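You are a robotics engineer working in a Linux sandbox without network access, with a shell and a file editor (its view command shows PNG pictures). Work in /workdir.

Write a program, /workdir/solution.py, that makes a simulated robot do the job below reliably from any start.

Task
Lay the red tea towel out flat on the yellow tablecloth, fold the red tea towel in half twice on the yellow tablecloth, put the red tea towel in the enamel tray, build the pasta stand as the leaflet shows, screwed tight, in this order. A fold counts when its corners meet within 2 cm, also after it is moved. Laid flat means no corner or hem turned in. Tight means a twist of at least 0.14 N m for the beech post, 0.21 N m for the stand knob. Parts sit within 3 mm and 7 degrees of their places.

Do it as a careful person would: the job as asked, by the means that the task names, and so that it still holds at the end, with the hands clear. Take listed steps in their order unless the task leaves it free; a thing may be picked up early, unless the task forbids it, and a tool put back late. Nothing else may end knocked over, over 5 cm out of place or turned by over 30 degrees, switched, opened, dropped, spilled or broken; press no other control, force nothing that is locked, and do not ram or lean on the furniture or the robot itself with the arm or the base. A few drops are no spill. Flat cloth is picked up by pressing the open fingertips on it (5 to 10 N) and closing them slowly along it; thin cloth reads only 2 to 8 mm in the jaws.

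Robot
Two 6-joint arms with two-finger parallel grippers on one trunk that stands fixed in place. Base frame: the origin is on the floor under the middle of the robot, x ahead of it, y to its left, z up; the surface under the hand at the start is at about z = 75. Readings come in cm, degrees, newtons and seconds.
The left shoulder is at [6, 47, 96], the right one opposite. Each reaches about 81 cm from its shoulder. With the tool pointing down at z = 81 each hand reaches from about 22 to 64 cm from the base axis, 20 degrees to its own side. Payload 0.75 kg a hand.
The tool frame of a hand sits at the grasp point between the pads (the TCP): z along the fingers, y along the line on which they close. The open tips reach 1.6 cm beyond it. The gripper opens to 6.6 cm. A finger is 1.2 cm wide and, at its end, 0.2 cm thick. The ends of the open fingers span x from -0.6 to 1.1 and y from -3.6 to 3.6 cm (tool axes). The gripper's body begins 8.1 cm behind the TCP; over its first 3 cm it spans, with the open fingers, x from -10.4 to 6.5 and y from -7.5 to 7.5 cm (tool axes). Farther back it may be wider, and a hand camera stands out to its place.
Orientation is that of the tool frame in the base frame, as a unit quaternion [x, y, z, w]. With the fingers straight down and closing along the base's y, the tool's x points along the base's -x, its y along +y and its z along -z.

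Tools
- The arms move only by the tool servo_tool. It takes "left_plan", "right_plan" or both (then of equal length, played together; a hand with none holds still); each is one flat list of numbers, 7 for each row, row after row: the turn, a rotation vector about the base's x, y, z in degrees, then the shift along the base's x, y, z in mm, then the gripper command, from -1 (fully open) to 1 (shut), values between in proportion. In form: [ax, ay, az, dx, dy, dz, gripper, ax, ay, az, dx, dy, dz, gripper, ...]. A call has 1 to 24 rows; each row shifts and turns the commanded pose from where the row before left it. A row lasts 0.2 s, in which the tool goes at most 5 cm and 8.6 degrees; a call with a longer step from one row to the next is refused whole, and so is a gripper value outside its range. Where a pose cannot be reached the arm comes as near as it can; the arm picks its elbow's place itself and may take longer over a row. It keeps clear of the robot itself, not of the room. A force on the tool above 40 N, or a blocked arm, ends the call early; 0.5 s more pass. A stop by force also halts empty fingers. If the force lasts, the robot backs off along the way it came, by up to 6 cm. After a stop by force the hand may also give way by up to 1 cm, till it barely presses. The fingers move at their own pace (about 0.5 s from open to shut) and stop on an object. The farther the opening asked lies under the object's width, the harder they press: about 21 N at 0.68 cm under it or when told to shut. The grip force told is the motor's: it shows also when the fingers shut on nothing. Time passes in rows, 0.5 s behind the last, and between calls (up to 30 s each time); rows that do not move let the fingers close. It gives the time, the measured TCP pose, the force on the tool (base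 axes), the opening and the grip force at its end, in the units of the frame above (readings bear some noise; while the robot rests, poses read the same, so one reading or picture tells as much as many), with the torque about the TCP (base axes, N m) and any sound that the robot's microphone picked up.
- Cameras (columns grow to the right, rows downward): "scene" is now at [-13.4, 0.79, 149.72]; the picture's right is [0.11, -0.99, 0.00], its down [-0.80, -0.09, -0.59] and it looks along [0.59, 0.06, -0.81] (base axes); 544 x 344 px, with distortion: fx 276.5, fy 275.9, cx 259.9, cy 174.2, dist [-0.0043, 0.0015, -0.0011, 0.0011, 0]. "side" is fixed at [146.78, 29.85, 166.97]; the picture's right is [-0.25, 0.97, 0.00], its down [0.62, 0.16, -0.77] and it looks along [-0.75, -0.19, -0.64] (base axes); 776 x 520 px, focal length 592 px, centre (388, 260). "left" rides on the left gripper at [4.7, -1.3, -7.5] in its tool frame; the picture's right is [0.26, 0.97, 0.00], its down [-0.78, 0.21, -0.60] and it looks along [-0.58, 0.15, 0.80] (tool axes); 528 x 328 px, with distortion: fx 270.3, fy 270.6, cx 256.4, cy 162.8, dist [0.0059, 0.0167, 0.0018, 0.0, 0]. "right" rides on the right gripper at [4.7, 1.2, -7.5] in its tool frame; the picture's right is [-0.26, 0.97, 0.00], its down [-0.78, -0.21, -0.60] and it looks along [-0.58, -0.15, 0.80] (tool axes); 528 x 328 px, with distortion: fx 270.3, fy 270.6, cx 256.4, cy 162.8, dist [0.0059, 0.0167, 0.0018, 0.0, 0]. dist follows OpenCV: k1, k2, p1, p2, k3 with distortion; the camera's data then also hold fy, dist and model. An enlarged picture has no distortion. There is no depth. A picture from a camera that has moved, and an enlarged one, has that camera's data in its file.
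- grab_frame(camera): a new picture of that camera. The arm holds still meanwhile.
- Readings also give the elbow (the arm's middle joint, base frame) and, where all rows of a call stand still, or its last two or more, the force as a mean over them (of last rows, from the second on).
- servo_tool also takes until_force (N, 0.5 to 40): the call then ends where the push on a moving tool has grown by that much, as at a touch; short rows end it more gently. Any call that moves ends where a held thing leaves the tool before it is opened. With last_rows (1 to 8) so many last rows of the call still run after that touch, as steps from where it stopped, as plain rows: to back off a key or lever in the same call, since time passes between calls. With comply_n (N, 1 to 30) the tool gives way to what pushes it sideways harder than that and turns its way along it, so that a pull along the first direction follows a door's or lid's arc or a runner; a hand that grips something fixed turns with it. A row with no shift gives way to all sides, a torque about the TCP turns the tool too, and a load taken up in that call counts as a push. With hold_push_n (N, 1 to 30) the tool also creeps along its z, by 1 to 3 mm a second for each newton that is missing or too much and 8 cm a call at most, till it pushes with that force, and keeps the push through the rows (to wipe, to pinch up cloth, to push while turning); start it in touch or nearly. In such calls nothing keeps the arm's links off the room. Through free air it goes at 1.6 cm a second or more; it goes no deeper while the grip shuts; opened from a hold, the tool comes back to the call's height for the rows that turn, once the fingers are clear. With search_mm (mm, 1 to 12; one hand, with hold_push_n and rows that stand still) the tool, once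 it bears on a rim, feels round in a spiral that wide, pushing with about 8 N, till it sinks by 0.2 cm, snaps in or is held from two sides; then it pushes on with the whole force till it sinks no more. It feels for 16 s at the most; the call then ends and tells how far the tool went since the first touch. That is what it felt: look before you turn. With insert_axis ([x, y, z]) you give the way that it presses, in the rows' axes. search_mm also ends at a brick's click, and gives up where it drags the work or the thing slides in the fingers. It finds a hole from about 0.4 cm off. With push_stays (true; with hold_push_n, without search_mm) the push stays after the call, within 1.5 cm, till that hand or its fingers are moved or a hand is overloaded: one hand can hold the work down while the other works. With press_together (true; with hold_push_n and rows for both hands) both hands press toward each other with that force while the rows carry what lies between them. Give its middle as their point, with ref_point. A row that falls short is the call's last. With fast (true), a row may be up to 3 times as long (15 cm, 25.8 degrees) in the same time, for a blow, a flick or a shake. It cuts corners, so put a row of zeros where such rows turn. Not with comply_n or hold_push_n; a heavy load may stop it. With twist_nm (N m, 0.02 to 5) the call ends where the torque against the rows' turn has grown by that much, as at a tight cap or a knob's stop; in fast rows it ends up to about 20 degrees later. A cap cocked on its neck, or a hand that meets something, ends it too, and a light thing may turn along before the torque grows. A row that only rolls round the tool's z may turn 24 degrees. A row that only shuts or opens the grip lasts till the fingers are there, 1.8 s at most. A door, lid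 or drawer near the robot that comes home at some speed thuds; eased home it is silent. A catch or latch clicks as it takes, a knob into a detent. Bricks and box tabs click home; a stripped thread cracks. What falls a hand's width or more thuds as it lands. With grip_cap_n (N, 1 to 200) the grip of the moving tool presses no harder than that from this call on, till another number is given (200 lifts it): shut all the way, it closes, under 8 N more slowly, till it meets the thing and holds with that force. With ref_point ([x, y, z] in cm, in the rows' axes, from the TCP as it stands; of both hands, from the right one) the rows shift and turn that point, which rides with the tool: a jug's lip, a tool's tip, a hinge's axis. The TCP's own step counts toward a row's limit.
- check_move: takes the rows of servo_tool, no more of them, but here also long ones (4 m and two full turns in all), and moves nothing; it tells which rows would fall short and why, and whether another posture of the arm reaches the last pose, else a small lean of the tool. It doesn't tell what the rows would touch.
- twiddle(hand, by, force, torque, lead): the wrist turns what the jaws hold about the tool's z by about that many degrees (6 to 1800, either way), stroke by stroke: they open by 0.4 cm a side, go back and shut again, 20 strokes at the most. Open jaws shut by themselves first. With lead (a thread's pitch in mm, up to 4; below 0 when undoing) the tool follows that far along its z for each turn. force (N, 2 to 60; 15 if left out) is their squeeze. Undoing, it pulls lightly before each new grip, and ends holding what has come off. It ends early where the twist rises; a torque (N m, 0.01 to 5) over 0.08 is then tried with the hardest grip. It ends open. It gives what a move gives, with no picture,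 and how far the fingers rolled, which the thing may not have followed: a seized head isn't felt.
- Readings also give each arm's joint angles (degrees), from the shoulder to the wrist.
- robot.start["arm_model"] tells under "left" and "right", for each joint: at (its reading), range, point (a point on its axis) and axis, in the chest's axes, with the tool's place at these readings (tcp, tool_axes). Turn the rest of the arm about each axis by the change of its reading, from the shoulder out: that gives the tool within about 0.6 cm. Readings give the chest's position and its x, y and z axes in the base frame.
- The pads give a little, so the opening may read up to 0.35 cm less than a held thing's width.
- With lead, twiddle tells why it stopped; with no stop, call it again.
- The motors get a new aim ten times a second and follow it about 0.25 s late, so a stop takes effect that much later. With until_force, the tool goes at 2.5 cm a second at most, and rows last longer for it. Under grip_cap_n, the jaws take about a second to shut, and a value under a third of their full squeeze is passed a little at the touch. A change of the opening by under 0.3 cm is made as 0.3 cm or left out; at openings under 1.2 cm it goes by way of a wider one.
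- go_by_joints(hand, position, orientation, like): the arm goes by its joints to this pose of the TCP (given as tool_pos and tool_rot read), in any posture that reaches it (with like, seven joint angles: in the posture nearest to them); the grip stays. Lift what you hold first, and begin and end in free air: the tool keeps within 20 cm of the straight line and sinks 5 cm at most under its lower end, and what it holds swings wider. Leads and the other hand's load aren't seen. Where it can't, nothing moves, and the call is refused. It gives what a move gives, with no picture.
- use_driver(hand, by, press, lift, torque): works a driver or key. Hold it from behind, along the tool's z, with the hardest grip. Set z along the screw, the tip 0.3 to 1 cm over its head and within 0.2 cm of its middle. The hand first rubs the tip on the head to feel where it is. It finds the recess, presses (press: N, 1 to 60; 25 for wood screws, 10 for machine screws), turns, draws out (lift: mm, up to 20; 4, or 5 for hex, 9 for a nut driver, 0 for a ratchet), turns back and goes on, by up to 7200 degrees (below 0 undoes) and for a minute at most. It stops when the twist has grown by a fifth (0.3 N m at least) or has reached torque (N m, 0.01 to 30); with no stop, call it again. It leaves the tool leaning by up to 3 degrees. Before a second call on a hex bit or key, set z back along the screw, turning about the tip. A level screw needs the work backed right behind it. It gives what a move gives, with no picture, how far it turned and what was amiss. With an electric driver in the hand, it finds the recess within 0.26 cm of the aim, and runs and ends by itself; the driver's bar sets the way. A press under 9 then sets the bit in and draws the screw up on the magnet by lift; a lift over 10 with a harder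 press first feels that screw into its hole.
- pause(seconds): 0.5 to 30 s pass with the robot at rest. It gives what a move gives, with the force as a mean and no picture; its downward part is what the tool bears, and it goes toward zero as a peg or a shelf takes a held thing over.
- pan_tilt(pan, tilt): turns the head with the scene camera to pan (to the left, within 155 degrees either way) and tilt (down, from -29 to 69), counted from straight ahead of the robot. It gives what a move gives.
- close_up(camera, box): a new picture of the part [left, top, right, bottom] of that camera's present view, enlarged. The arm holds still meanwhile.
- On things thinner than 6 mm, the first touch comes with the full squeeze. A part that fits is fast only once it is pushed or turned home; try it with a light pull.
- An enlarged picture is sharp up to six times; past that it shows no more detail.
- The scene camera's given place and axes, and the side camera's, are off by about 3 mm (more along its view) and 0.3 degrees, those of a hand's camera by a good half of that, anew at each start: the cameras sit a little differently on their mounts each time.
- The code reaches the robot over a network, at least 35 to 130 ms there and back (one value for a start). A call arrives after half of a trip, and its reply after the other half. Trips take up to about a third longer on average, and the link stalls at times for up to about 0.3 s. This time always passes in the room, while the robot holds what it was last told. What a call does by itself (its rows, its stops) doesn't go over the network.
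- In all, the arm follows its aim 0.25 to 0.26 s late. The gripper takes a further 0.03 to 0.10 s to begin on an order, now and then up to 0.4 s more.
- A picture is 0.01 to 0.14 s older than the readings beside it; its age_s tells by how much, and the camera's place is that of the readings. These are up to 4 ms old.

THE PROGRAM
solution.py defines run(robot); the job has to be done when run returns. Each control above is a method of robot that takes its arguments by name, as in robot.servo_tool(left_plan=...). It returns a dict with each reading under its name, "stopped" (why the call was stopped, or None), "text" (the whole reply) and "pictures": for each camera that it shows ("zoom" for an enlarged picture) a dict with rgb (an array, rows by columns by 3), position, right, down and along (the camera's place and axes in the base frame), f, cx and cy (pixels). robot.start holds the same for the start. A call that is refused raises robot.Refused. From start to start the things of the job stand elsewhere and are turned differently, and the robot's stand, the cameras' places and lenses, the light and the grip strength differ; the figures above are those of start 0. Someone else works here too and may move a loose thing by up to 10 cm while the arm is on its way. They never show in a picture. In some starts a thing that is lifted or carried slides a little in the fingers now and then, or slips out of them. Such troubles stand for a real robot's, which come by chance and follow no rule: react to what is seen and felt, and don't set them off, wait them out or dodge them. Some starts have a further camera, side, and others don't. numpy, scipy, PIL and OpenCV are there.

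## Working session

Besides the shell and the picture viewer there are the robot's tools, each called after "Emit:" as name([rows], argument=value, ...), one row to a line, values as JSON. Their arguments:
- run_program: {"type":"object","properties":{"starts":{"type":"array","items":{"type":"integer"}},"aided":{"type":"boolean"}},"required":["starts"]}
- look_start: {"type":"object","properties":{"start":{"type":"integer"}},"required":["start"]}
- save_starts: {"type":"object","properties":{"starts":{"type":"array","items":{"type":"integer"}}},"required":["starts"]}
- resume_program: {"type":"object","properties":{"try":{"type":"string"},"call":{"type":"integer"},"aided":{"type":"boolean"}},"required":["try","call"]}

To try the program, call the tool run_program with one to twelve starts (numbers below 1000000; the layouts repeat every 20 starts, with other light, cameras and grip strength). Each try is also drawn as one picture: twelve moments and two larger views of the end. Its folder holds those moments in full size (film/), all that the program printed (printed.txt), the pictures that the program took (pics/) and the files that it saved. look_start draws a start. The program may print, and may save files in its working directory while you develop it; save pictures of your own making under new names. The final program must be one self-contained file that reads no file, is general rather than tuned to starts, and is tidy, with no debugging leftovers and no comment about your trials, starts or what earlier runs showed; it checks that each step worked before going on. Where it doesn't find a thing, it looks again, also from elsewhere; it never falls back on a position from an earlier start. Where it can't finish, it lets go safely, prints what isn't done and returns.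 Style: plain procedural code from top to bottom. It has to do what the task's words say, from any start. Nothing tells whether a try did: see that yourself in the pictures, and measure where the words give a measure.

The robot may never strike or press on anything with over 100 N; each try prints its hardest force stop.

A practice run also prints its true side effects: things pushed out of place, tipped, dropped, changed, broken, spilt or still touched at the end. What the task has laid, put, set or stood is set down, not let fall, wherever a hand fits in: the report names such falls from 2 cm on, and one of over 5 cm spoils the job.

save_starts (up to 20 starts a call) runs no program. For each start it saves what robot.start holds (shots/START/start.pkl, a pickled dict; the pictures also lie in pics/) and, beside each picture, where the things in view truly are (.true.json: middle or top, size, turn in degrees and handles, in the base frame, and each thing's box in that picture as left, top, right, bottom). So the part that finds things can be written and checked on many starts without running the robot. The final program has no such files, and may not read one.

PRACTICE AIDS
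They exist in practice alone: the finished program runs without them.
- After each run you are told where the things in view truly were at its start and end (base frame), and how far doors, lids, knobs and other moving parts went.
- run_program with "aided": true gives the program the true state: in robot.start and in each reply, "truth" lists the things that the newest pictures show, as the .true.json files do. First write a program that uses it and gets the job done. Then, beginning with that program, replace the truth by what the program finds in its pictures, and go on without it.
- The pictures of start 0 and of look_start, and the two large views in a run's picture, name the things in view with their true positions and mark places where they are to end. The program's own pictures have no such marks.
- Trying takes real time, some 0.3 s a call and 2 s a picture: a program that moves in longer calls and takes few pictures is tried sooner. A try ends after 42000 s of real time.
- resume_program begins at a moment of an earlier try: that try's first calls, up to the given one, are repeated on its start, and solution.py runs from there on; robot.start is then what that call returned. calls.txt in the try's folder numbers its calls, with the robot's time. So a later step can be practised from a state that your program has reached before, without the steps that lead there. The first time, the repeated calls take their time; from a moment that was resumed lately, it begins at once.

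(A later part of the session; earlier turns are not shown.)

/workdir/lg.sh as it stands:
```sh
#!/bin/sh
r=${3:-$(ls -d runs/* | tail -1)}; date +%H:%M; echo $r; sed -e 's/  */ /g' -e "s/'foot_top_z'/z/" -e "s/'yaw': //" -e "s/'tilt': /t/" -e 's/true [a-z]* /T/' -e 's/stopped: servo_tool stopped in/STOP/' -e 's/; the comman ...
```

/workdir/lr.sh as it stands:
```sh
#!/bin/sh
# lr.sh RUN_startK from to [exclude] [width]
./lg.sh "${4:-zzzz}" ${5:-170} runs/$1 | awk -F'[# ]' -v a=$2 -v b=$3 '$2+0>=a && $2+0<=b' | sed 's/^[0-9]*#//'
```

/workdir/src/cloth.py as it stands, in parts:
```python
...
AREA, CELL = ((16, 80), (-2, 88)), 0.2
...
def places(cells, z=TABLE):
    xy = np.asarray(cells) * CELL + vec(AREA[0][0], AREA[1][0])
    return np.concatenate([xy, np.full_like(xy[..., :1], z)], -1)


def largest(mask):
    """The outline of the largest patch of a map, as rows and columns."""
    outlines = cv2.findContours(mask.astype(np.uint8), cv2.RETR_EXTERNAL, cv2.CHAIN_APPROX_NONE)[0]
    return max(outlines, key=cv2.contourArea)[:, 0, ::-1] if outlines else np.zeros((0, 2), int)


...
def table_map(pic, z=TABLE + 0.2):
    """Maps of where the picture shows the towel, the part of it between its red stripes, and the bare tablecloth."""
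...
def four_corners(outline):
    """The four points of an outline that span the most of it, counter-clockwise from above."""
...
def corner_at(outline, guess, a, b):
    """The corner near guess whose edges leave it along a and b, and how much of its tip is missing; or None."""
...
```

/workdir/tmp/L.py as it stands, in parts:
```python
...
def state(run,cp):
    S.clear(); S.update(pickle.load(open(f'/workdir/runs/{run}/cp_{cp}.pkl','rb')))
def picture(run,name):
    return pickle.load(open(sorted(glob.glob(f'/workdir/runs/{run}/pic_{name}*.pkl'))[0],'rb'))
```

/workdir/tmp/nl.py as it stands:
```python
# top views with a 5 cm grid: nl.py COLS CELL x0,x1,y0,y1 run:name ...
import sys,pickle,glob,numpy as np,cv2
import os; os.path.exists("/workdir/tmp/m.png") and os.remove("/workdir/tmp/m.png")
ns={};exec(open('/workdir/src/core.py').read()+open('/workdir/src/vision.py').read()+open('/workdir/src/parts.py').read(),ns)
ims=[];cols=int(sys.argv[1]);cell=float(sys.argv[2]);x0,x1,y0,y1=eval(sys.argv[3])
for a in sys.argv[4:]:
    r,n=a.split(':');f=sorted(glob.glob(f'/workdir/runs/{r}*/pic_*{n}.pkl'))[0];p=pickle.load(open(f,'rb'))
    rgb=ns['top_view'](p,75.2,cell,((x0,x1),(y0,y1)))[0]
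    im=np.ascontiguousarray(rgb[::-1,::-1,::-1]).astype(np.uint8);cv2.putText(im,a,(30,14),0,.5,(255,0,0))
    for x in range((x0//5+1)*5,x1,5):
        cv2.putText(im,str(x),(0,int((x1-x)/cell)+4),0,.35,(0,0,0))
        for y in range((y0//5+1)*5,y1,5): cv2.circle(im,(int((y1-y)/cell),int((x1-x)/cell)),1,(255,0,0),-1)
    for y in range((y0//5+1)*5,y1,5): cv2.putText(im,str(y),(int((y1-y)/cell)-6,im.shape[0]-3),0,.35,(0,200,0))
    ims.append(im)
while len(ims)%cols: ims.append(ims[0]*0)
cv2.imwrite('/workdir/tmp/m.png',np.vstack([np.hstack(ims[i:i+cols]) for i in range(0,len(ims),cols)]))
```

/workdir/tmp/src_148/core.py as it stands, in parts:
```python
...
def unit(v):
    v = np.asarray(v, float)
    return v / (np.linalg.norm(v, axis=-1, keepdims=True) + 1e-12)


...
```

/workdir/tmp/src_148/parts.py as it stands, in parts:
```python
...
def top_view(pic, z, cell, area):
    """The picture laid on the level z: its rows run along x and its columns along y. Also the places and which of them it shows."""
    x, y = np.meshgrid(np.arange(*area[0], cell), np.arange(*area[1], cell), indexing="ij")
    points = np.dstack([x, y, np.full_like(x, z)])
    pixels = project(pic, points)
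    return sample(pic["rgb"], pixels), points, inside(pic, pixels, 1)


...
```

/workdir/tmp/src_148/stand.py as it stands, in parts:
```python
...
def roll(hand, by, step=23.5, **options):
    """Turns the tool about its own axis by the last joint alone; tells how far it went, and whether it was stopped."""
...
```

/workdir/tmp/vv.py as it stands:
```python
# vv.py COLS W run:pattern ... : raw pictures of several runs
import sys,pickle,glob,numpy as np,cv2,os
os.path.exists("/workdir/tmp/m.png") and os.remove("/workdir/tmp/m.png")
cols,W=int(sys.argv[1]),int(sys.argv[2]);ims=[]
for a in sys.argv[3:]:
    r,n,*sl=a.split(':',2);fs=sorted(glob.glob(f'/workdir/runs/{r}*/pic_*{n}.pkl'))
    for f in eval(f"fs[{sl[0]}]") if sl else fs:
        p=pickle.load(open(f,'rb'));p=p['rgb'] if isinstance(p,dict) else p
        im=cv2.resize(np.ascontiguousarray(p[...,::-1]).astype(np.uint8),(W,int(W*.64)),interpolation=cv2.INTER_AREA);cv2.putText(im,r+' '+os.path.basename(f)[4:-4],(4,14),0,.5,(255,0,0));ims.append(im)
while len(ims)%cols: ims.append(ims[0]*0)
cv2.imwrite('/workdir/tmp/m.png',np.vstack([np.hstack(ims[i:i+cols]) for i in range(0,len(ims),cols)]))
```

Emit:
resume_program(try="153_start193", call=262, aided=true)

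```text
start 193: the program ran to its end; ended at 511 s after 36 calls; force stops 0; side effects: towel tray was pushed out of place; picture: runs/154_start193/film.png
truly, at the start (base frame, cm): red tea towel middle [41.7, 27.0, 76.1], its own corners [[24.7, 33.5, 75.1], [24.1, 20.6, 75.1], [59.2, 22.1, 75.1], [56.5, 36.4, 75.1]], 49% lying open; yellow tablecloth top [58.6, 16.1, 75.0], turned -90.0 degrees; towel tray top [40.6, 49.4, 75.4], turned -82.0 degrees; marble foot middle [50.1, 3.1, 77.6], turned -90.0 degrees; walnut hub middle [34.6, 5.1, 77.0], turned -90.0 degrees; brass washer middle [49.1, -12.9, 76.9], turned -90.0 degrees; drying rod middle [36.1, -2.4, 77.1], turned -90.0 degrees; drying rod middle [36.1, -6.2, 77.1], turned -90.0 degrees; drying rod middle [36.1, -10.0, 77.1], turned -90.0 degrees; drying rod middle [36.1, -13.8, 77.1], turned -90.0 degrees; drying rod middle [36.1, -17.6, 77.1], turned -90.0 degrees; drying rod middle [36.1, -21.4, 77.1], turned -90.0 degrees; drying rod middle [36.1, -25.2, 77.1], turned -90.0 degrees; drying rod middle [36.1, -29.0, 77.1], turned -90.0 degrees; beech post middle [55.6, -17.8, 77.7], turned 0.0 degrees; stand knob middle [49.1, -20.9, 77.4], turned -90.0 degrees
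truly, at the end (base frame, cm): red tea towel middle [33.0, 23.3, 75.4], its own corners [[27.9, 33.9, 76.0], [27.0, 32.7, 75.6], [27.2, 32.2, 75.6], [26.6, 32.5, 75.9]], 28% lying open; yellow tablecloth top [58.6, 16.1, 75.0], turned -90.0 degrees; towel tray top [53.4, 62.0, 75.4], turned -2.0 degrees; marble foot middle [50.1, 3.1, 77.6], turned -90.0 degrees; walnut hub middle [37.2, 4.7, 77.0], turned -91.0 degrees; brass washer middle [49.1, -12.9, 76.9], turned -90.0 degrees; drying rod middle [36.1, -2.4, 77.1], turned -90.0 degrees; drying rod middle [36.1, -6.2, 77.1], turned -90.0 degrees; drying rod middle [36.1, -10.0, 77.1], turned -90.0 degrees; drying rod middle [36.1, -13.8, 77.1], turned -90.0 degrees; drying rod middle [36.1, -17.6, 77.1], turned -90.0 degrees; drying rod middle [36.1, -21.4, 77.1], turned -90.0 degrees; drying rod middle [36.1, -25.2, 77.1], turned -90.0 degrees; drying rod middle [36.1, -29.0, 77.1], turned -90.0 degrees; beech post middle [55.6, -17.7, 77.7], turned 0.0 degrees; stand knob middle [49.1, -20.9, 77.4], turned -90.0 degrees
```

```bash
cd /workdir; ./lr.sh 154_start193 263 300 'stroked|bear|rim|seen|vacated|exact' 150 | grep -E "SWING|ERR|slid l"; python3 tmp/vv.py 4 400 154_start193:_s 154_start193:_left
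```

```text
266 SWING [8.8 8.6] edge [-0.16 -0.23] len [14.56 14.27] along [5.36 5.66]
270 SWING [9.6 8.8] edge [0.29 -0.02] len [13.88 14.13] along [4.31 5.24]
274 SWING [10.4 8.8] edge [-0.01 0.03] len [13.93 14.09] along [3.62 5.24]
279 ERR released W1.7 01:0.7(-0.3,0.6,0.0) 03:0.9(-0.4,-0.6,-0.6) 02:1.1(0.8,0.6,-0.5)
284 ERR released W1.7 01:0.7(-0.3,0.6,0.0) 03:0.9(-0.4,-0.6,-0.6) 02:1.1(0.8,0.6,-0.5)
289 ERR pressed W1.7 01:0.6(-0.3,0.5,0.0) 03:0.9(-0.4,-0.6,-0.6) 02:1.0(0.8,0.6,-0.2)
290 slid left [24.5 29.2 75.3] t14.91 o0.0 F[7.7 -1.9 9.] right [24.9 15.6 75.6] t16.14 o0.0 F[7.7 9.1 7.]
291 slid left [37.7 29.8 75.4] t1.00 o0.0 F[-6. 1.3 6.4] right [37.5 15.6 76.1] t0.01 o0.0 F[-6. -9.2 10.]
295 ERR dehemmed W1.9 01:0.5(-0.2,0.5,0.0) 03:1.6(-0.9,-1.2,-0.4) 02:0.5(0.4,0.2,-0.3)
```

View /workdir/tmp/m.png

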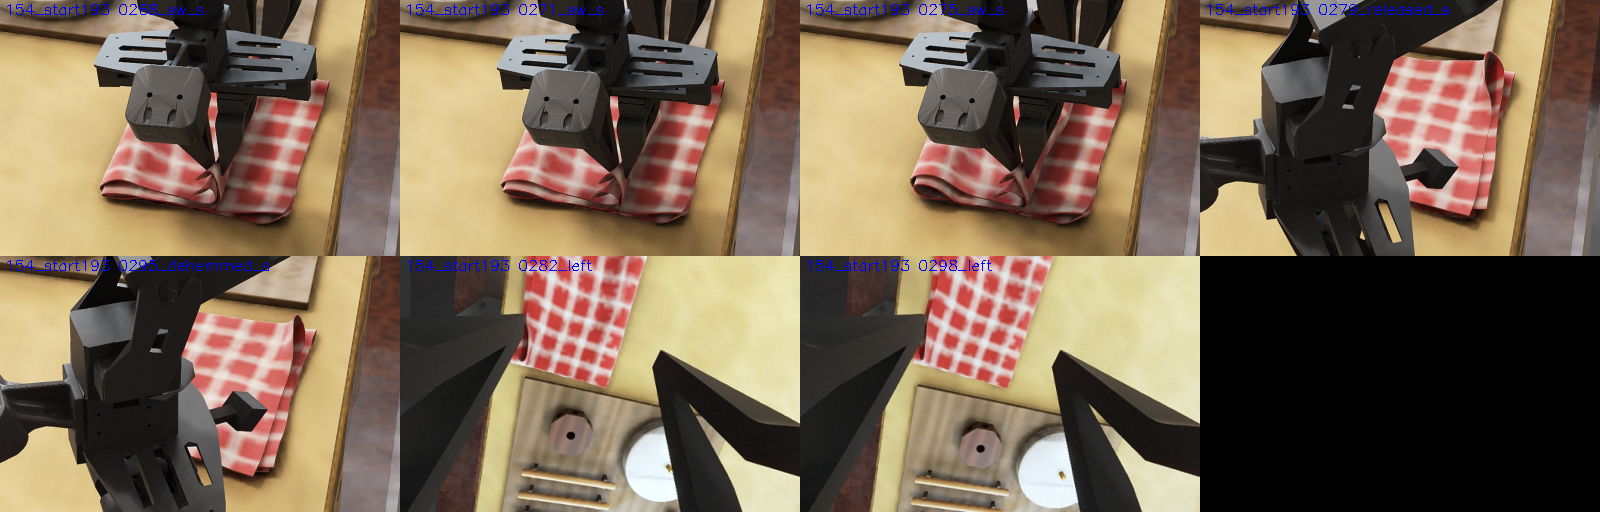

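```bash
cd /workdir; grep -n "def table_views" -A45 src/parts.py; sed -n 1,45p src/stand.py; ./lr.sh 153_start184 764 1500 | grep -E "checkpoint|AGAIN|rods|twist|tight|FAILED" | cut -c1-150 | tail -22;  ./lr.sh 153_start189 624 1500 | grep -E "checkpoint|AGAIN|rods|twist|tight|FAILED" | cut -c1-150 | tail -5
```

```text
206:def table_views():
207-    """Pictures of the scene camera that cover the whole work area."""
208-    return [look("scene", box_corners((22, 70), ys, (TABLE,))) for ys in ((-44, 16), (6, 66))]
209-
210-
211-def survey():
212-    """Finds all parts of the stand."""
213-    park()
214-    point_head(*HEAD)
215-    views, S["parts"] = table_views(), {}
216-    for kind in SHAPES:
217-        for k, found in enumerate(search(views, kind, 8 if kind == "rod" else 1)):
218-            S["parts"][f"rod {k}" if kind == "rod" else kind] = found
219-
220-
221-VIEWS = dict(right=((3, 0, 0, 0, 25), (3, 2, 95, 0, 25), (3, 10, 50, 30, 30), (0, -6, -35, 10, 22), (5, -2, 130, 0, 23), (5, 0, -60, -10, 27), (0, 10, 75, 40, 28)),
222-             left=((3, 10, -50, 0, 24), (3, 10, -120, 5, 26), (0, 8, -80, 30, 34), (3, 13, 5, 0, 25), (3, 10, -40, 30, 30), (3, 14, -90, 0, 27), (3, 14, -165, 0, 25)))


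# ---------------------------------------------------------------- handling the parts

WIDTH = dict(foot=0.8, post=2.2, hub=2 * FACE, washer=2.6, knob=3.0, rod=1.0)  # between the fingers
BOARD = 0.9  # the height of the board on which the kit is laid out


def find(name):
    """Searches the table for a part that is not where it was, from several head positions."""
    kind = kind_of(name)
    park(*(hand for hand in HANDS if not holds(hand) or S["held"][hand][0] != "stand"), height=TABLE + 31 * bool(S["built"]))
    for pan, tilt in ((None, None), (-15, 58), (25, 58), (0, 40)):
        if pan is not None:
            point_head(pan, tilt)
        others = [pose for other, pose in S["parts"].items() if kind_of(other) == kind]
        found = search(table_views(), kind, 1, others) or search(table_views(), kind)
        if found:
            break
    if pan is not None:
        point_head(*HEAD)
    need(found, f"the {kind} is not found")
    S["parts"] = {other: pose for other, pose in S["parts"].items() if kind_of(other) != kind or not overlap(kind, pose, found[0])}
    S["parts"][name] = found[0]
    S["strays"].add(name)


def spot(hand, name):
    """Corrects the place of a part by a picture of the hand's camera, and tells whether it is there.

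    Of a part that has strayed only the scene camera's line of sight is known: it may lie on the board or beside it.
    """
    kind, (p, R), eye = kind_of(name), S["parts"][name], S["lens"]["scene"]["eye"]
    pic, lowest = look(hand, extent(kind, p, R), 3), TABLE + WIDTH[kind] / 2 * (kind in LYING)
    levels = {p[2], lowest, lowest + BOARD} if name in S["strays"] else {p[2]}
    fits, covers = [], known_shapes(name)
    for off in (0.4 * np.sqrt(k) * heading(137.5 * k) for k in range(13)):
        for start in (eye + (p - eye) * (z - eye[2]) / (p[2] - eye[2]) for z in levels):
            for turn in (0, 15, -15) if kind == "hub" else (0,):
                seen, axes, share = refine([pic], kind, start + off, rot(turn * UP) @ R, 0.8 - 0.5 * bool(off.any()), covers=covers)
                fits.append((share - 0.15 * norm(seen - start), share, seen, axes))
        _, share, seen, axes = max(fits, key=lambda f: f[0])
        if share > CLEAR[kind] + 0.1:
            break
    log('spot', name, seen, seen - p, rotvec(axes @ R.T), share)
1215 see_rods [1. 0. -1. -1. 1. -0. 1. -0.] [-0.05 1.05 -0.05 -0.4 0.1 -0.6 -0.1 -0.25]
1238 see_rods [1. 0.23 0.54 -1. 1. -0. 0.86 -1.] [0. 1.15 -0.1 0.7 0.15 -0.6 -0.2 0.6]
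1238 rods 150:1.64/92 61:1.60/92 -30:1.64/92 -120:1.64/91
1238 checkpoint rod2b
1251 see_rods [1. -1. 1. -1. -0. -0. 1. -1.] [0.65 0.8 -0.15 0.4 -0.6 -0.2 -0.1 0.]
1277 see_rods [1. 0.46 1. -0. -0. -0. 1. -1.] [1.05 -0.2 -0.55 0.6 -0.6 -0.6 -0.1 -0.25]
1277 rods -165:1.71/92 106:1.66/92 15:1.59/92 -74:1.68/92 -119:1.65/92
1277 checkpoint rod1b
1290 see_rods [1. 1. -0. -1. 1. -1. 1. -1.] [-0.1 -0.1 -0.6 -0.05 -0.15 0.25 0.85 -0.6]
1314 see_rods [1. 1. -0. -1. 1. -1. 1. 0.38] [-0.5 -0.15 -0.6 -0.3 -0.2 0.55 1.05 -0.35]
1314 rods -75:1.61/92 -164:1.56/92 106:1.56/92 16:1.68/92 -30:1.69/92 -120:1.64/92
1314 checkpoint rod7b
1328 see_rods [-0. 1. 1. -1. 1. -0. 0.16 1.] [-0.6 -0.25 -0.25 1.55 0. -0.6 -0.2 -0.45]
1352 see_rods [-0. 1. 1. -1. 1. 0.15 0.32 1.] [-0.6 -0.3 -0.25 1.55 0. -0.6 -0.6 -0.6]
1352 rods 3:1.69/92 -86:1.68/92 -177:1.59/92 93:1.59/92 49:1.62/92 -42:1.70/92 -132:1.63/92
1352 checkpoint rod5b
1365 see_rods [1. 1. 1. -0. 1. 1. -0. 0.09] [-0.1 -0.15 1.05 -0.6 -0.6 -0.4 -0.6 -0.35]
1389 see_rods [1. 1. 1. 0.38 1. 1. -0. 0.1] [-0.15 -0.2 1.05 -0.05 -0.2 -0.45 -0.6 -0.35]
1389 rods 106:1.66/91 18:1.69/93 -73:1.63/92 -163:1.63/91 152:1.61/91 61:1.65/92 -29:1.65/93 -118:1.56/92
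1389 checkpoint rod3b
1393 see_rods [1. 1. 1. 0.46 1. 1. 1. 0.] [-0.15 0.05 -0.25 -0.4 -0.15 -0.05 -0.15 -0.05]
1393 rods 107:1.63/92 18:1.66/92 -74:1.68/92 -163:1.53/92 152:1.48/92 64:1.61/92 -29:1.65/92 -119:1.65/92
1327 see_rods [1. 1. 1. 0.77 1. 1. -0. 0.91] [0.05 -0.05 1.1 -0.2 -0.15 -0.35 -0.6 0.]
1327 rods 110:1.60/91 20:1.60/93 -71:1.63/92 -162:1.57/91 153:1.66/90 64:1.66/92 -27:1.70/93 -116:1.61/91
1327 checkpoint rod3b
1331 see_rods [1. 1. 1. 0.85 1. 1. 0.75 0.09] [0. -0.15 -0.35 -0.15 -0.1 0.7 0. 0.15]
1331 rods 108:1.66/92 20:1.56/92 -72:1.66/92 -162:1.66/92 153:1.66/92 64:1.66/92 -26:1.61/92 -115:1.70/92
```

```bash
cd /workdir && ./lr.sh 153_start184 50 464 | grep -E "flat\?|AGAIN|pinched|checkpoint" | cut -c1-140; for c in $(./lr.sh 153_start184 50 464 | grep -E "does not lie flat|checkpoint flat" | awk '{printf "153_start184:%04d_scene ", $1}'); do echo -n "$c "; done > tmp/l.txt; python3 tmp/nl.py 6 0.2 18,70,5,57 $(cat tmp/l.txt)
```

```text
59 flat? [3.14 12.24 6.51 11.26] 0.55 0.49
77 pinched left [29.9 32.8 75.] t-0.36 o0.36 F[-2.5 1.2 7.3] right [30.2 17.5 75.2] t-0.61 o0.33 F[-0. 4.6 7.4]
101 flat? [1.22 -0.92 2.85 2.5] 2.86 0.92
101 AGAIN the towel does not lie flat
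102 flat? [1.22 -0.9 2.84 2.4] 2.68 0.92
110 pinched left [31.9 38.2 75.] t-0.16 o0.3 F[-2.2 -0.2 3.9] right [32.3 16.9 75.2] t-0.65 o0.27 F[-1.8 0.3 8.]
133 flat? [0.59 -1.25 2.49 1.14] 1.15 0.94
133 AGAIN the towel does not lie flat
134 flat? [0.65 -1.2 2.47 1.18] 1.15 0.94
151 pinched left [30.3 37.5 74.9] t-0.55 o0.3 F[-1.8 0.2 4.7] right [29.8 15.8 75.2] t-0.52 o0.27 F[-0.9 1.9 6.3]
175 flat? [0.19 -2.52 2.24 1.34] 1.73 0.94
175 AGAIN the towel does not lie flat
176 flat? [0.28 -2.5 2.19 1.3] 1.74 0.94
184 pinched left [31.4 39.4 74.9] t-0.04 o0.27 F[-2.8 0.1 5.9] right [31.3 17.1 75.2] t0.16 o0.57 F[2.4 8.6 5.]
208 flat? [0.36 -2.57 2.08 0.57] 1.65 0.95
208 AGAIN the towel does not lie flat
209 flat? [0.53 -2.47 2.01 0.52] 1.55 0.95
215 AGAIN a hand did not get hold of the towel
217 flat? [0.47 -2.43 3.46 1.02] 1.85 0.93
225 pinched left [31.7 40.1 74.9] t-0.09 o0.27 F[-3.4 -0.2 4.1] right [30.2 17.9 75.2] t-0.29 o0.54 F[-2.5 -2.8 7.7]
251 flat? [1.15 -1.06 2.14 0.69] 2.54 0.95
251 AGAIN the towel does not lie flat
252 flat? [1.15 -0.98 2.11 0.67] 2.64 0.95
271 pinched left [29.9 40.4 74.9] t0.16 o0.24 F[-1.7 0.4 5.7] right [29.9 16. 75.2] t0.40 o0.27 F[-0.7 3.8 9.]
296 flat? [1.28 -1.19 1.48 0.48] 2.47 0.95
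298 flat? [1.27 -1.16 1.54 0.58] 2.47 0.95
307 pinched left [30.4 39. 74.9] t0.27 o0.27 F[-2.2 0. 3.2] right [30.4 18.1 75.2] t0.12 o0.27 F[-1. 2.2 8.4]
330 flat? [0.85 -1.15 1.95 1.46] 2.26 0.94
330 AGAIN the towel does not lie flat
331 flat? [0.85 -1.11 1.9 1.44] 2.26 0.94
351 pinched left [30. 38.9 74.9] t-0.33 o1.68 F[-3.1 1.6 7.9] right [30. 15.7 75.3] t0.30 o0.72 F[-3.4 -3.2 6.7]
377 flat? [0.33 -2.3 1.98 0.77] 1.35 0.94
377 AGAIN the towel does not lie flat
378 flat? [0.38 -2.22 2. 0.71] 1.29 0.95
384 AGAIN a hand did not get hold of the towel
386 flat? [0.5 -2.21 4.59 2.27] 1.54 0.92
396 pinched left [33.1 36.6 74.9] t-0.54 o1.5 F[-0.8 0.8 7.6] right [31.7 16. 75.2] t-0.34 o0.3 F[3.4 8.2 4.9]
421 flat? [0.95 -2.98 0.92 0.65] 1.82 0.94
421 AGAIN the towel does not lie flat
422 flat? [0.89 -2.95 0.95 0.69] 1.86 0.94
439 pinched left [29.6 40.8 74.9] t-0.16 o0.27 F[-3.5 0.2 6.5] right [29.8 16.4 75.2] t-0.02 o0.27 F[3.5 9.3 4.8]
464 flat? [0.86 -0.1 1.41 1.2] 1.09 0.95
464 checkpoint flatb
```

View /workdir/tmp/m.png

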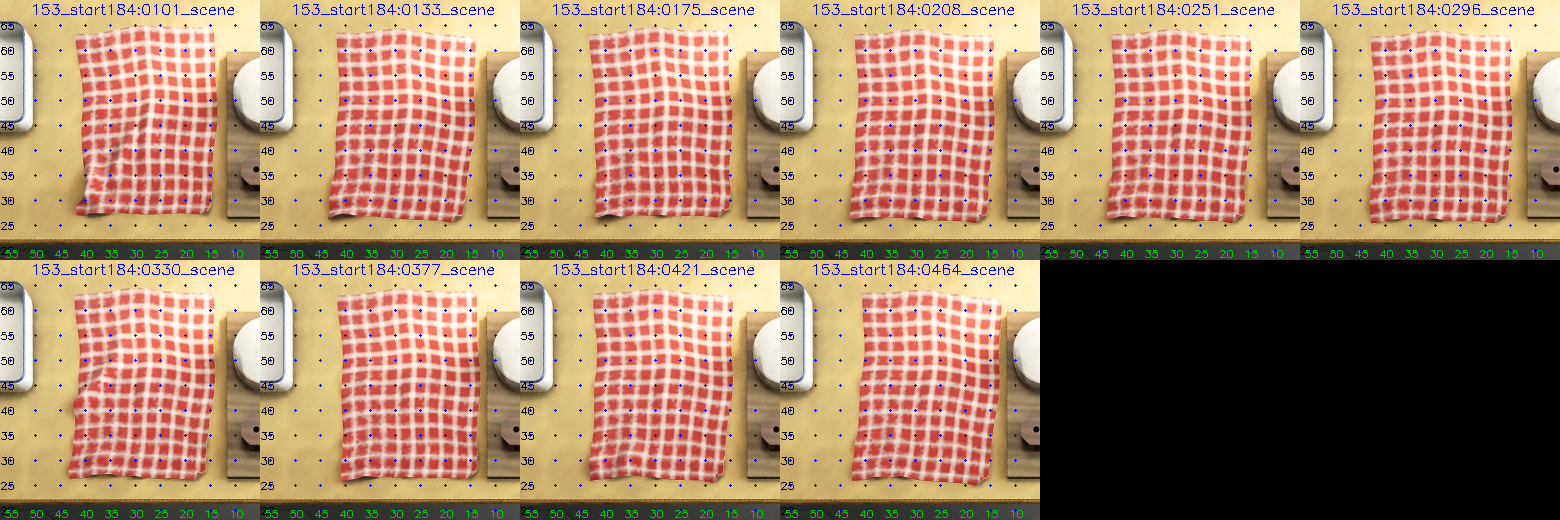

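```bash
cd /workdir && for c in 101 133 175 208 251 296 464; do ./lr.sh 153_start184 $c $c | grep seen | cut -c1-170; done; echo; for d in runs/152_* runs/153_*; do awk -v d=${d#*start} '/PASS/{exit} /\] seen/{s=$0} /flat\?/{f=$0} /checkpoint flat|AGAIN the towel does not lie flat/{sub(/.*\] seen/,"",s); sub(/seen.*/,"",s); sub(/.*flat\?/,"",f); gsub(/ +/," ",f); n=split(s,a," "); printf "%s %s z %.1f %.1f %.1f %.1f open %s top %s %s\n", d,$3,a[3]-75,a[7]-75,a[11]-75,a[15]-75,a[18],a[20],f}' $d/log.txt; done | grep -v ^184 | sed 's/checkpoint/ok/'; cat tmp/L.py
```

```text
101 seen 28.2 15.2 76.0 | 65.6 14.2 75.1 | 64.1 42.0 75.1 | 27.8 41.6 75.1 | open 0.99 top 76.7 seen (27.5 14.7) (64.2 13.0) (62.3 41.9) (27.2 40.2)
133 seen 27.2 17.6 76.2 | 63.6 13.7 75.1 | 64.5 41.5 75.1 | 26.9 43.2 75.4 | open 1.0 top 76.2 seen (25.6 16.5) (62.7 12.3) (62.7 41.6) (27.2 43.3)
175 seen 28.5 16.2 76.2 | 64.9 15.2 75.1 | 64.1 43.1 75.1 | 26.6 41.9 76.1 | open 1.0 top 76.4 seen (26.7 14.8) (64.4 12.7) (62.4 43.1) (26.7 41.5)
208 seen 27.3 16.8 76.3 | 63.8 14.1 75.1 | 64.2 42.0 75.1 | 26.6 42.9 75.8 | open 1.0 top 76.3 seen (25.6 15.6) (63.1 11.5) (62.4 42.1) (26.5 43.0)
251 seen 27.4 17.4 76.4 | 63.8 14.7 75.1 | 64.2 42.5 75.1 | 26.7 43.5 75.8 | open 1.0 top 76.4 seen (25.6 16.2) (62.4 13.6) (62.4 42.7) (26.6 43.5)
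296 seen 27.3 17.1 76.2 | 63.8 14.8 75.1 | 63.7 42.6 75.1 | 26.2 42.9 75.1 | open 1.0 top 76.2 seen (25.7 15.6) (62.4 13.6) (62.2 42.8) (25.7 43.1)
464 seen 27.0 16.6 76.1 | 63.0 12.4 75.1 | 64.4 40.4 75.1 | 26.7 42.6 75.1 | open 1.0 top 76.1 seen (25.0 15.7) (62.0 12.4) (62.8 40.5) (26.3 42.4)

140 ok z 0.2 0.1 0.1 0.1 open 1.0 top 75.6  [1.26 0.2 1.8 0.95] 0.52 0.92
141 AGAIN z 0.1 0.1 0.1 0.1 open 1.0 top 76.7  [ 1. -0.02 2.28 3.59] 0.46 0.9
141 ok z 0.1 0.1 0.1 0.5 open 1.0 top 75.6  [1.28 0.56 0.94 1.02] 0.44 0.93
142 ok z 1.4 0.1 0.1 0.1 open 1.0 top 76.4  [0.94 0.16 1.16 1.15] 0.97 0.94
143 AGAIN z 0.1 0.1 0.1 0.6 open 0.96 top 77.2  [ 0.58 -0.15 2.61 4.23] 0.39 0.91
143 ok z 0.2 0.1 0.1 0.1 open 1.0 top 75.8  [ 0.18 -0.31 0.76 0.67] 0.52 0.96
144 AGAIN z 1.2 0.1 0.1 0.1 open 0.96 top 77.3  [0.69 0.11 3.4 3.65] 0.79 0.91
144 AGAIN z 1.0 0.1 0.1 0.1 open 0.99 top 77.6  [ 0.51 -0.25 3.21 3.65] 0.35 0.93
144 ok z 0.7 0.1 0.1 0.1 open 1.0 top 76.0  [ 0.34 -0.27 1.59 0.9 ] 0.49 0.96
145 AGAIN z 0.1 0.1 0.1 0.1 open 0.92 top 78.1  [ 0.2 -0.18 3.75 5.24] 0.52 0.88
145 AGAIN z 0.1 0.1 0.1 0.1 open 0.91 top 77.5  [-0. 0.32 3. 5.42] 0.66 0.87
145 AGAIN z 0.2 0.1 0.1 0.1 open 0.96 top 77.1  [ 0.33 -0.37 1.87 4.25] 0.21 0.92
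145 AGAIN z 0.3 0.1 0.1 0.5 open 0.97 top 77.1  [ 0.16 -0.38 2.01 3.69] 0.33 0.92
145 ok z 1.3 0.1 1.2 0.1 open 1.0 top 77.1  [ 0.92 -0.22 0.1 0.53] 1.05 0.96
146 AGAIN z 0.3 0.1 0.1 0.1 open 0.94 top 77.1  [ 0.29 -0.15 2.63 4.42] 0.75 0.88
146 AGAIN z 1.3 0.1 0.1 0.1 open 0.98 top 77.1  [ 0.52 -0.05 2.2 4.01] 1.08 0.92
146 ok z 1.3 0.1 0.1 0.1 open 1.0 top 76.3  [0.56 0.13 1.06 0.41] 1.2 0.95
147 ok z 1.3 0.1 0.1 0.6 open 0.99 top 76.3  [1.11 0.45 1.4 1.3 ] 1.15 0.92
148 AGAIN z 0.2 0.1 0.1 0.1 open 0.94 top 77.1  [ 0.53 -0.26 2.47 4.55] 0.54 0.89
148 ok z 0.1 0.1 0.1 0.1 open 1.0 top 75.9  [ 0.93 -0.23 1.54 0.7 ] 0.43 0.95
149 ok z 0.1 0.1 0.1 0.4 open 1.0 top 75.9  [0.47 0.09 1.2 1.73] 0.48 0.94
170 ok z 0.5 0.1 0.1 0.1 open 0.99 top 76.5  [0.88 0. 1.78 2.06] 0.86 0.93
171 ok z 0.2 0.1 0.1 0.7 open 1.0 top 75.7  [ 0.28 -0.16 0.91 0.8 ] 0.48 0.96
180 ok z 0.3 0.1 0.1 0.1 open 1.0 top 76.2  [0.55 0.02 1.54 1. ] 0.47 0.94
181 ok z 0.1 0.1 0.1 0.1 open 1.0 top 75.8  [0.54 0.06 1.1 1. ] 0.59 0.95
182 ok z 0.1 0.1 0.1 0.2 open 1.0 top 75.5  [1.1 0.51 1.45 1.21] 0.3 0.93
183 ok z 0.1 0.1 0.1 0.1 open 1.0 top 75.8  [1.18 0.31 1.39 1.57] 0.45 0.92
185 AGAIN z 0.2 0.1 0.1 0.5 open 1.0 top 75.6  [0.54 0. 0.92 0.4 ] 1.41 0.94
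185 ok z 0.7 0.1 0.1 0.5 open 1.0 top 75.7  [ 0.56 -0.06 1.16 0.36] 1.17 0.95
186 AGAIN z 0.6 0.1 0.1 0.1 open 0.94 top 77.4  [0.82 0.22 2.64 4.93] 0.29 0.86
186 ok z 0.4 0.1 0.1 0.1 open 1.0 top 75.7  [0.44 0.37 1.28 0.63] 0.46 0.95
188 ok z 0.2 0.1 0.1 0.1 open 0.98 top 76.3  [2.12 1.77 1.86 1.57] 0.33 0.91
189 AGAIN z 0.1 0.1 0.1 0.1 open 0.98 top 77.5  [1.17 0.98 4.58 1.02] 9.0 0.92
189 ok z 0.1 0.1 0.1 0.1 open 1.0 top 75.6  [1.27 0.05 1.27 0.81] 0.42 0.95
192 ok z 0.1 0.1 0.1 0.1 open 1.0 top 76.7  [0.35 0.34 1.85 0.63] 0.47 0.93
193 ok z 1.3 0.1 0.2 0.2 open 1.0 top 76.3  [0.72 0.14 1.41 0.6 ] 1.06 0.95
197 ok z 0.2 0.1 0.1 0.1 open 1.0 top 75.5  [ 0.87 -0.07 0.9 0.17] 0.68 0.95
import sys,pickle,glob,numpy as np,cv2
sys.path.append('/workdir/tmp'); import u
ns=u.lib('core','vision','parts','cloth','towel','stand'); ns['log']=lambda *a:None
np.set_printoptions(precision=2,suppress=True,linewidth=200)
globals().update({k:v for k,v in ns.items() if not k.startswith('__')})
def state(run,cp):
    S.clear(); S.update(pickle.load(open(f'/workdir/runs/{run}/cp_{cp}.pkl','rb')))
def picture(run,name):
    return pickle.load(open(sorted(glob.glob(f'/workdir/runs/{run}/pic_{name}*.pkl'))[0],'rb'))
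```

```bash
cd /workdir/tmp && cat > f1.py <<'E'
from L import *
ims=[]
for run,n in (('153_start184','0251'),('153_start184','0175'),('153_start185','0137'),('153_start193','0116')):
    state(run,'cal'); p=picture(run,n); m=table_map(p); rgb=top_view(p,75.2,CELL,AREA)[0]
    o=largest(m['towel']); im=np.ascontiguousarray(rgb[...,::-1]).astype(np.uint8); b=np.clip(m['tints'][1]*400+40,0,255).astype(np.uint8); b=np.dstack([b]*3)
    im=cv2.resize(im,None,fx=2,fy=2); b=cv2.resize(b,None,fx=2,fy=2)
    for x in (im,b): x[o[:,0]*2,o[:,1]*2]=(255,0,0)
    ims.append(np.vstack([x[60:520,110:510][::-1,::-1] for x in (im,b)]))
    out=places(o); c=places(four_corners(o)); c=np.roll(c,-np.argmin(c[:,0]+c[:,1]),0)
    print(run,np.median(m['tints'][1][m['checks']]),[round((corner_at(out,c[k],unit(c[k-1]-c[k]),unit(c[k-3]-c[k])) or (0,9))[1],2) for k in range(4)])
cv2.imwrite('m.png',np.hstack(ims))
E
python3 f1.py
```

```text
153_start184 0.31341338 [np.float64(1.23), np.float64(2.54), np.float64(0.26), np.float64(0.1)]
153_start184 0.31468678 [np.float64(1.41), np.float64(1.73), np.float64(0.15), np.float64(0.13)]
153_start185 0.30751753 [np.float64(0.54), np.float64(0.33), np.float64(1.17), np.float64(0.35)]
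153_start193 0.3179984 [np.float64(1.06), np.float64(0.35), np.float64(0.23), np.float64(0.5)]
```

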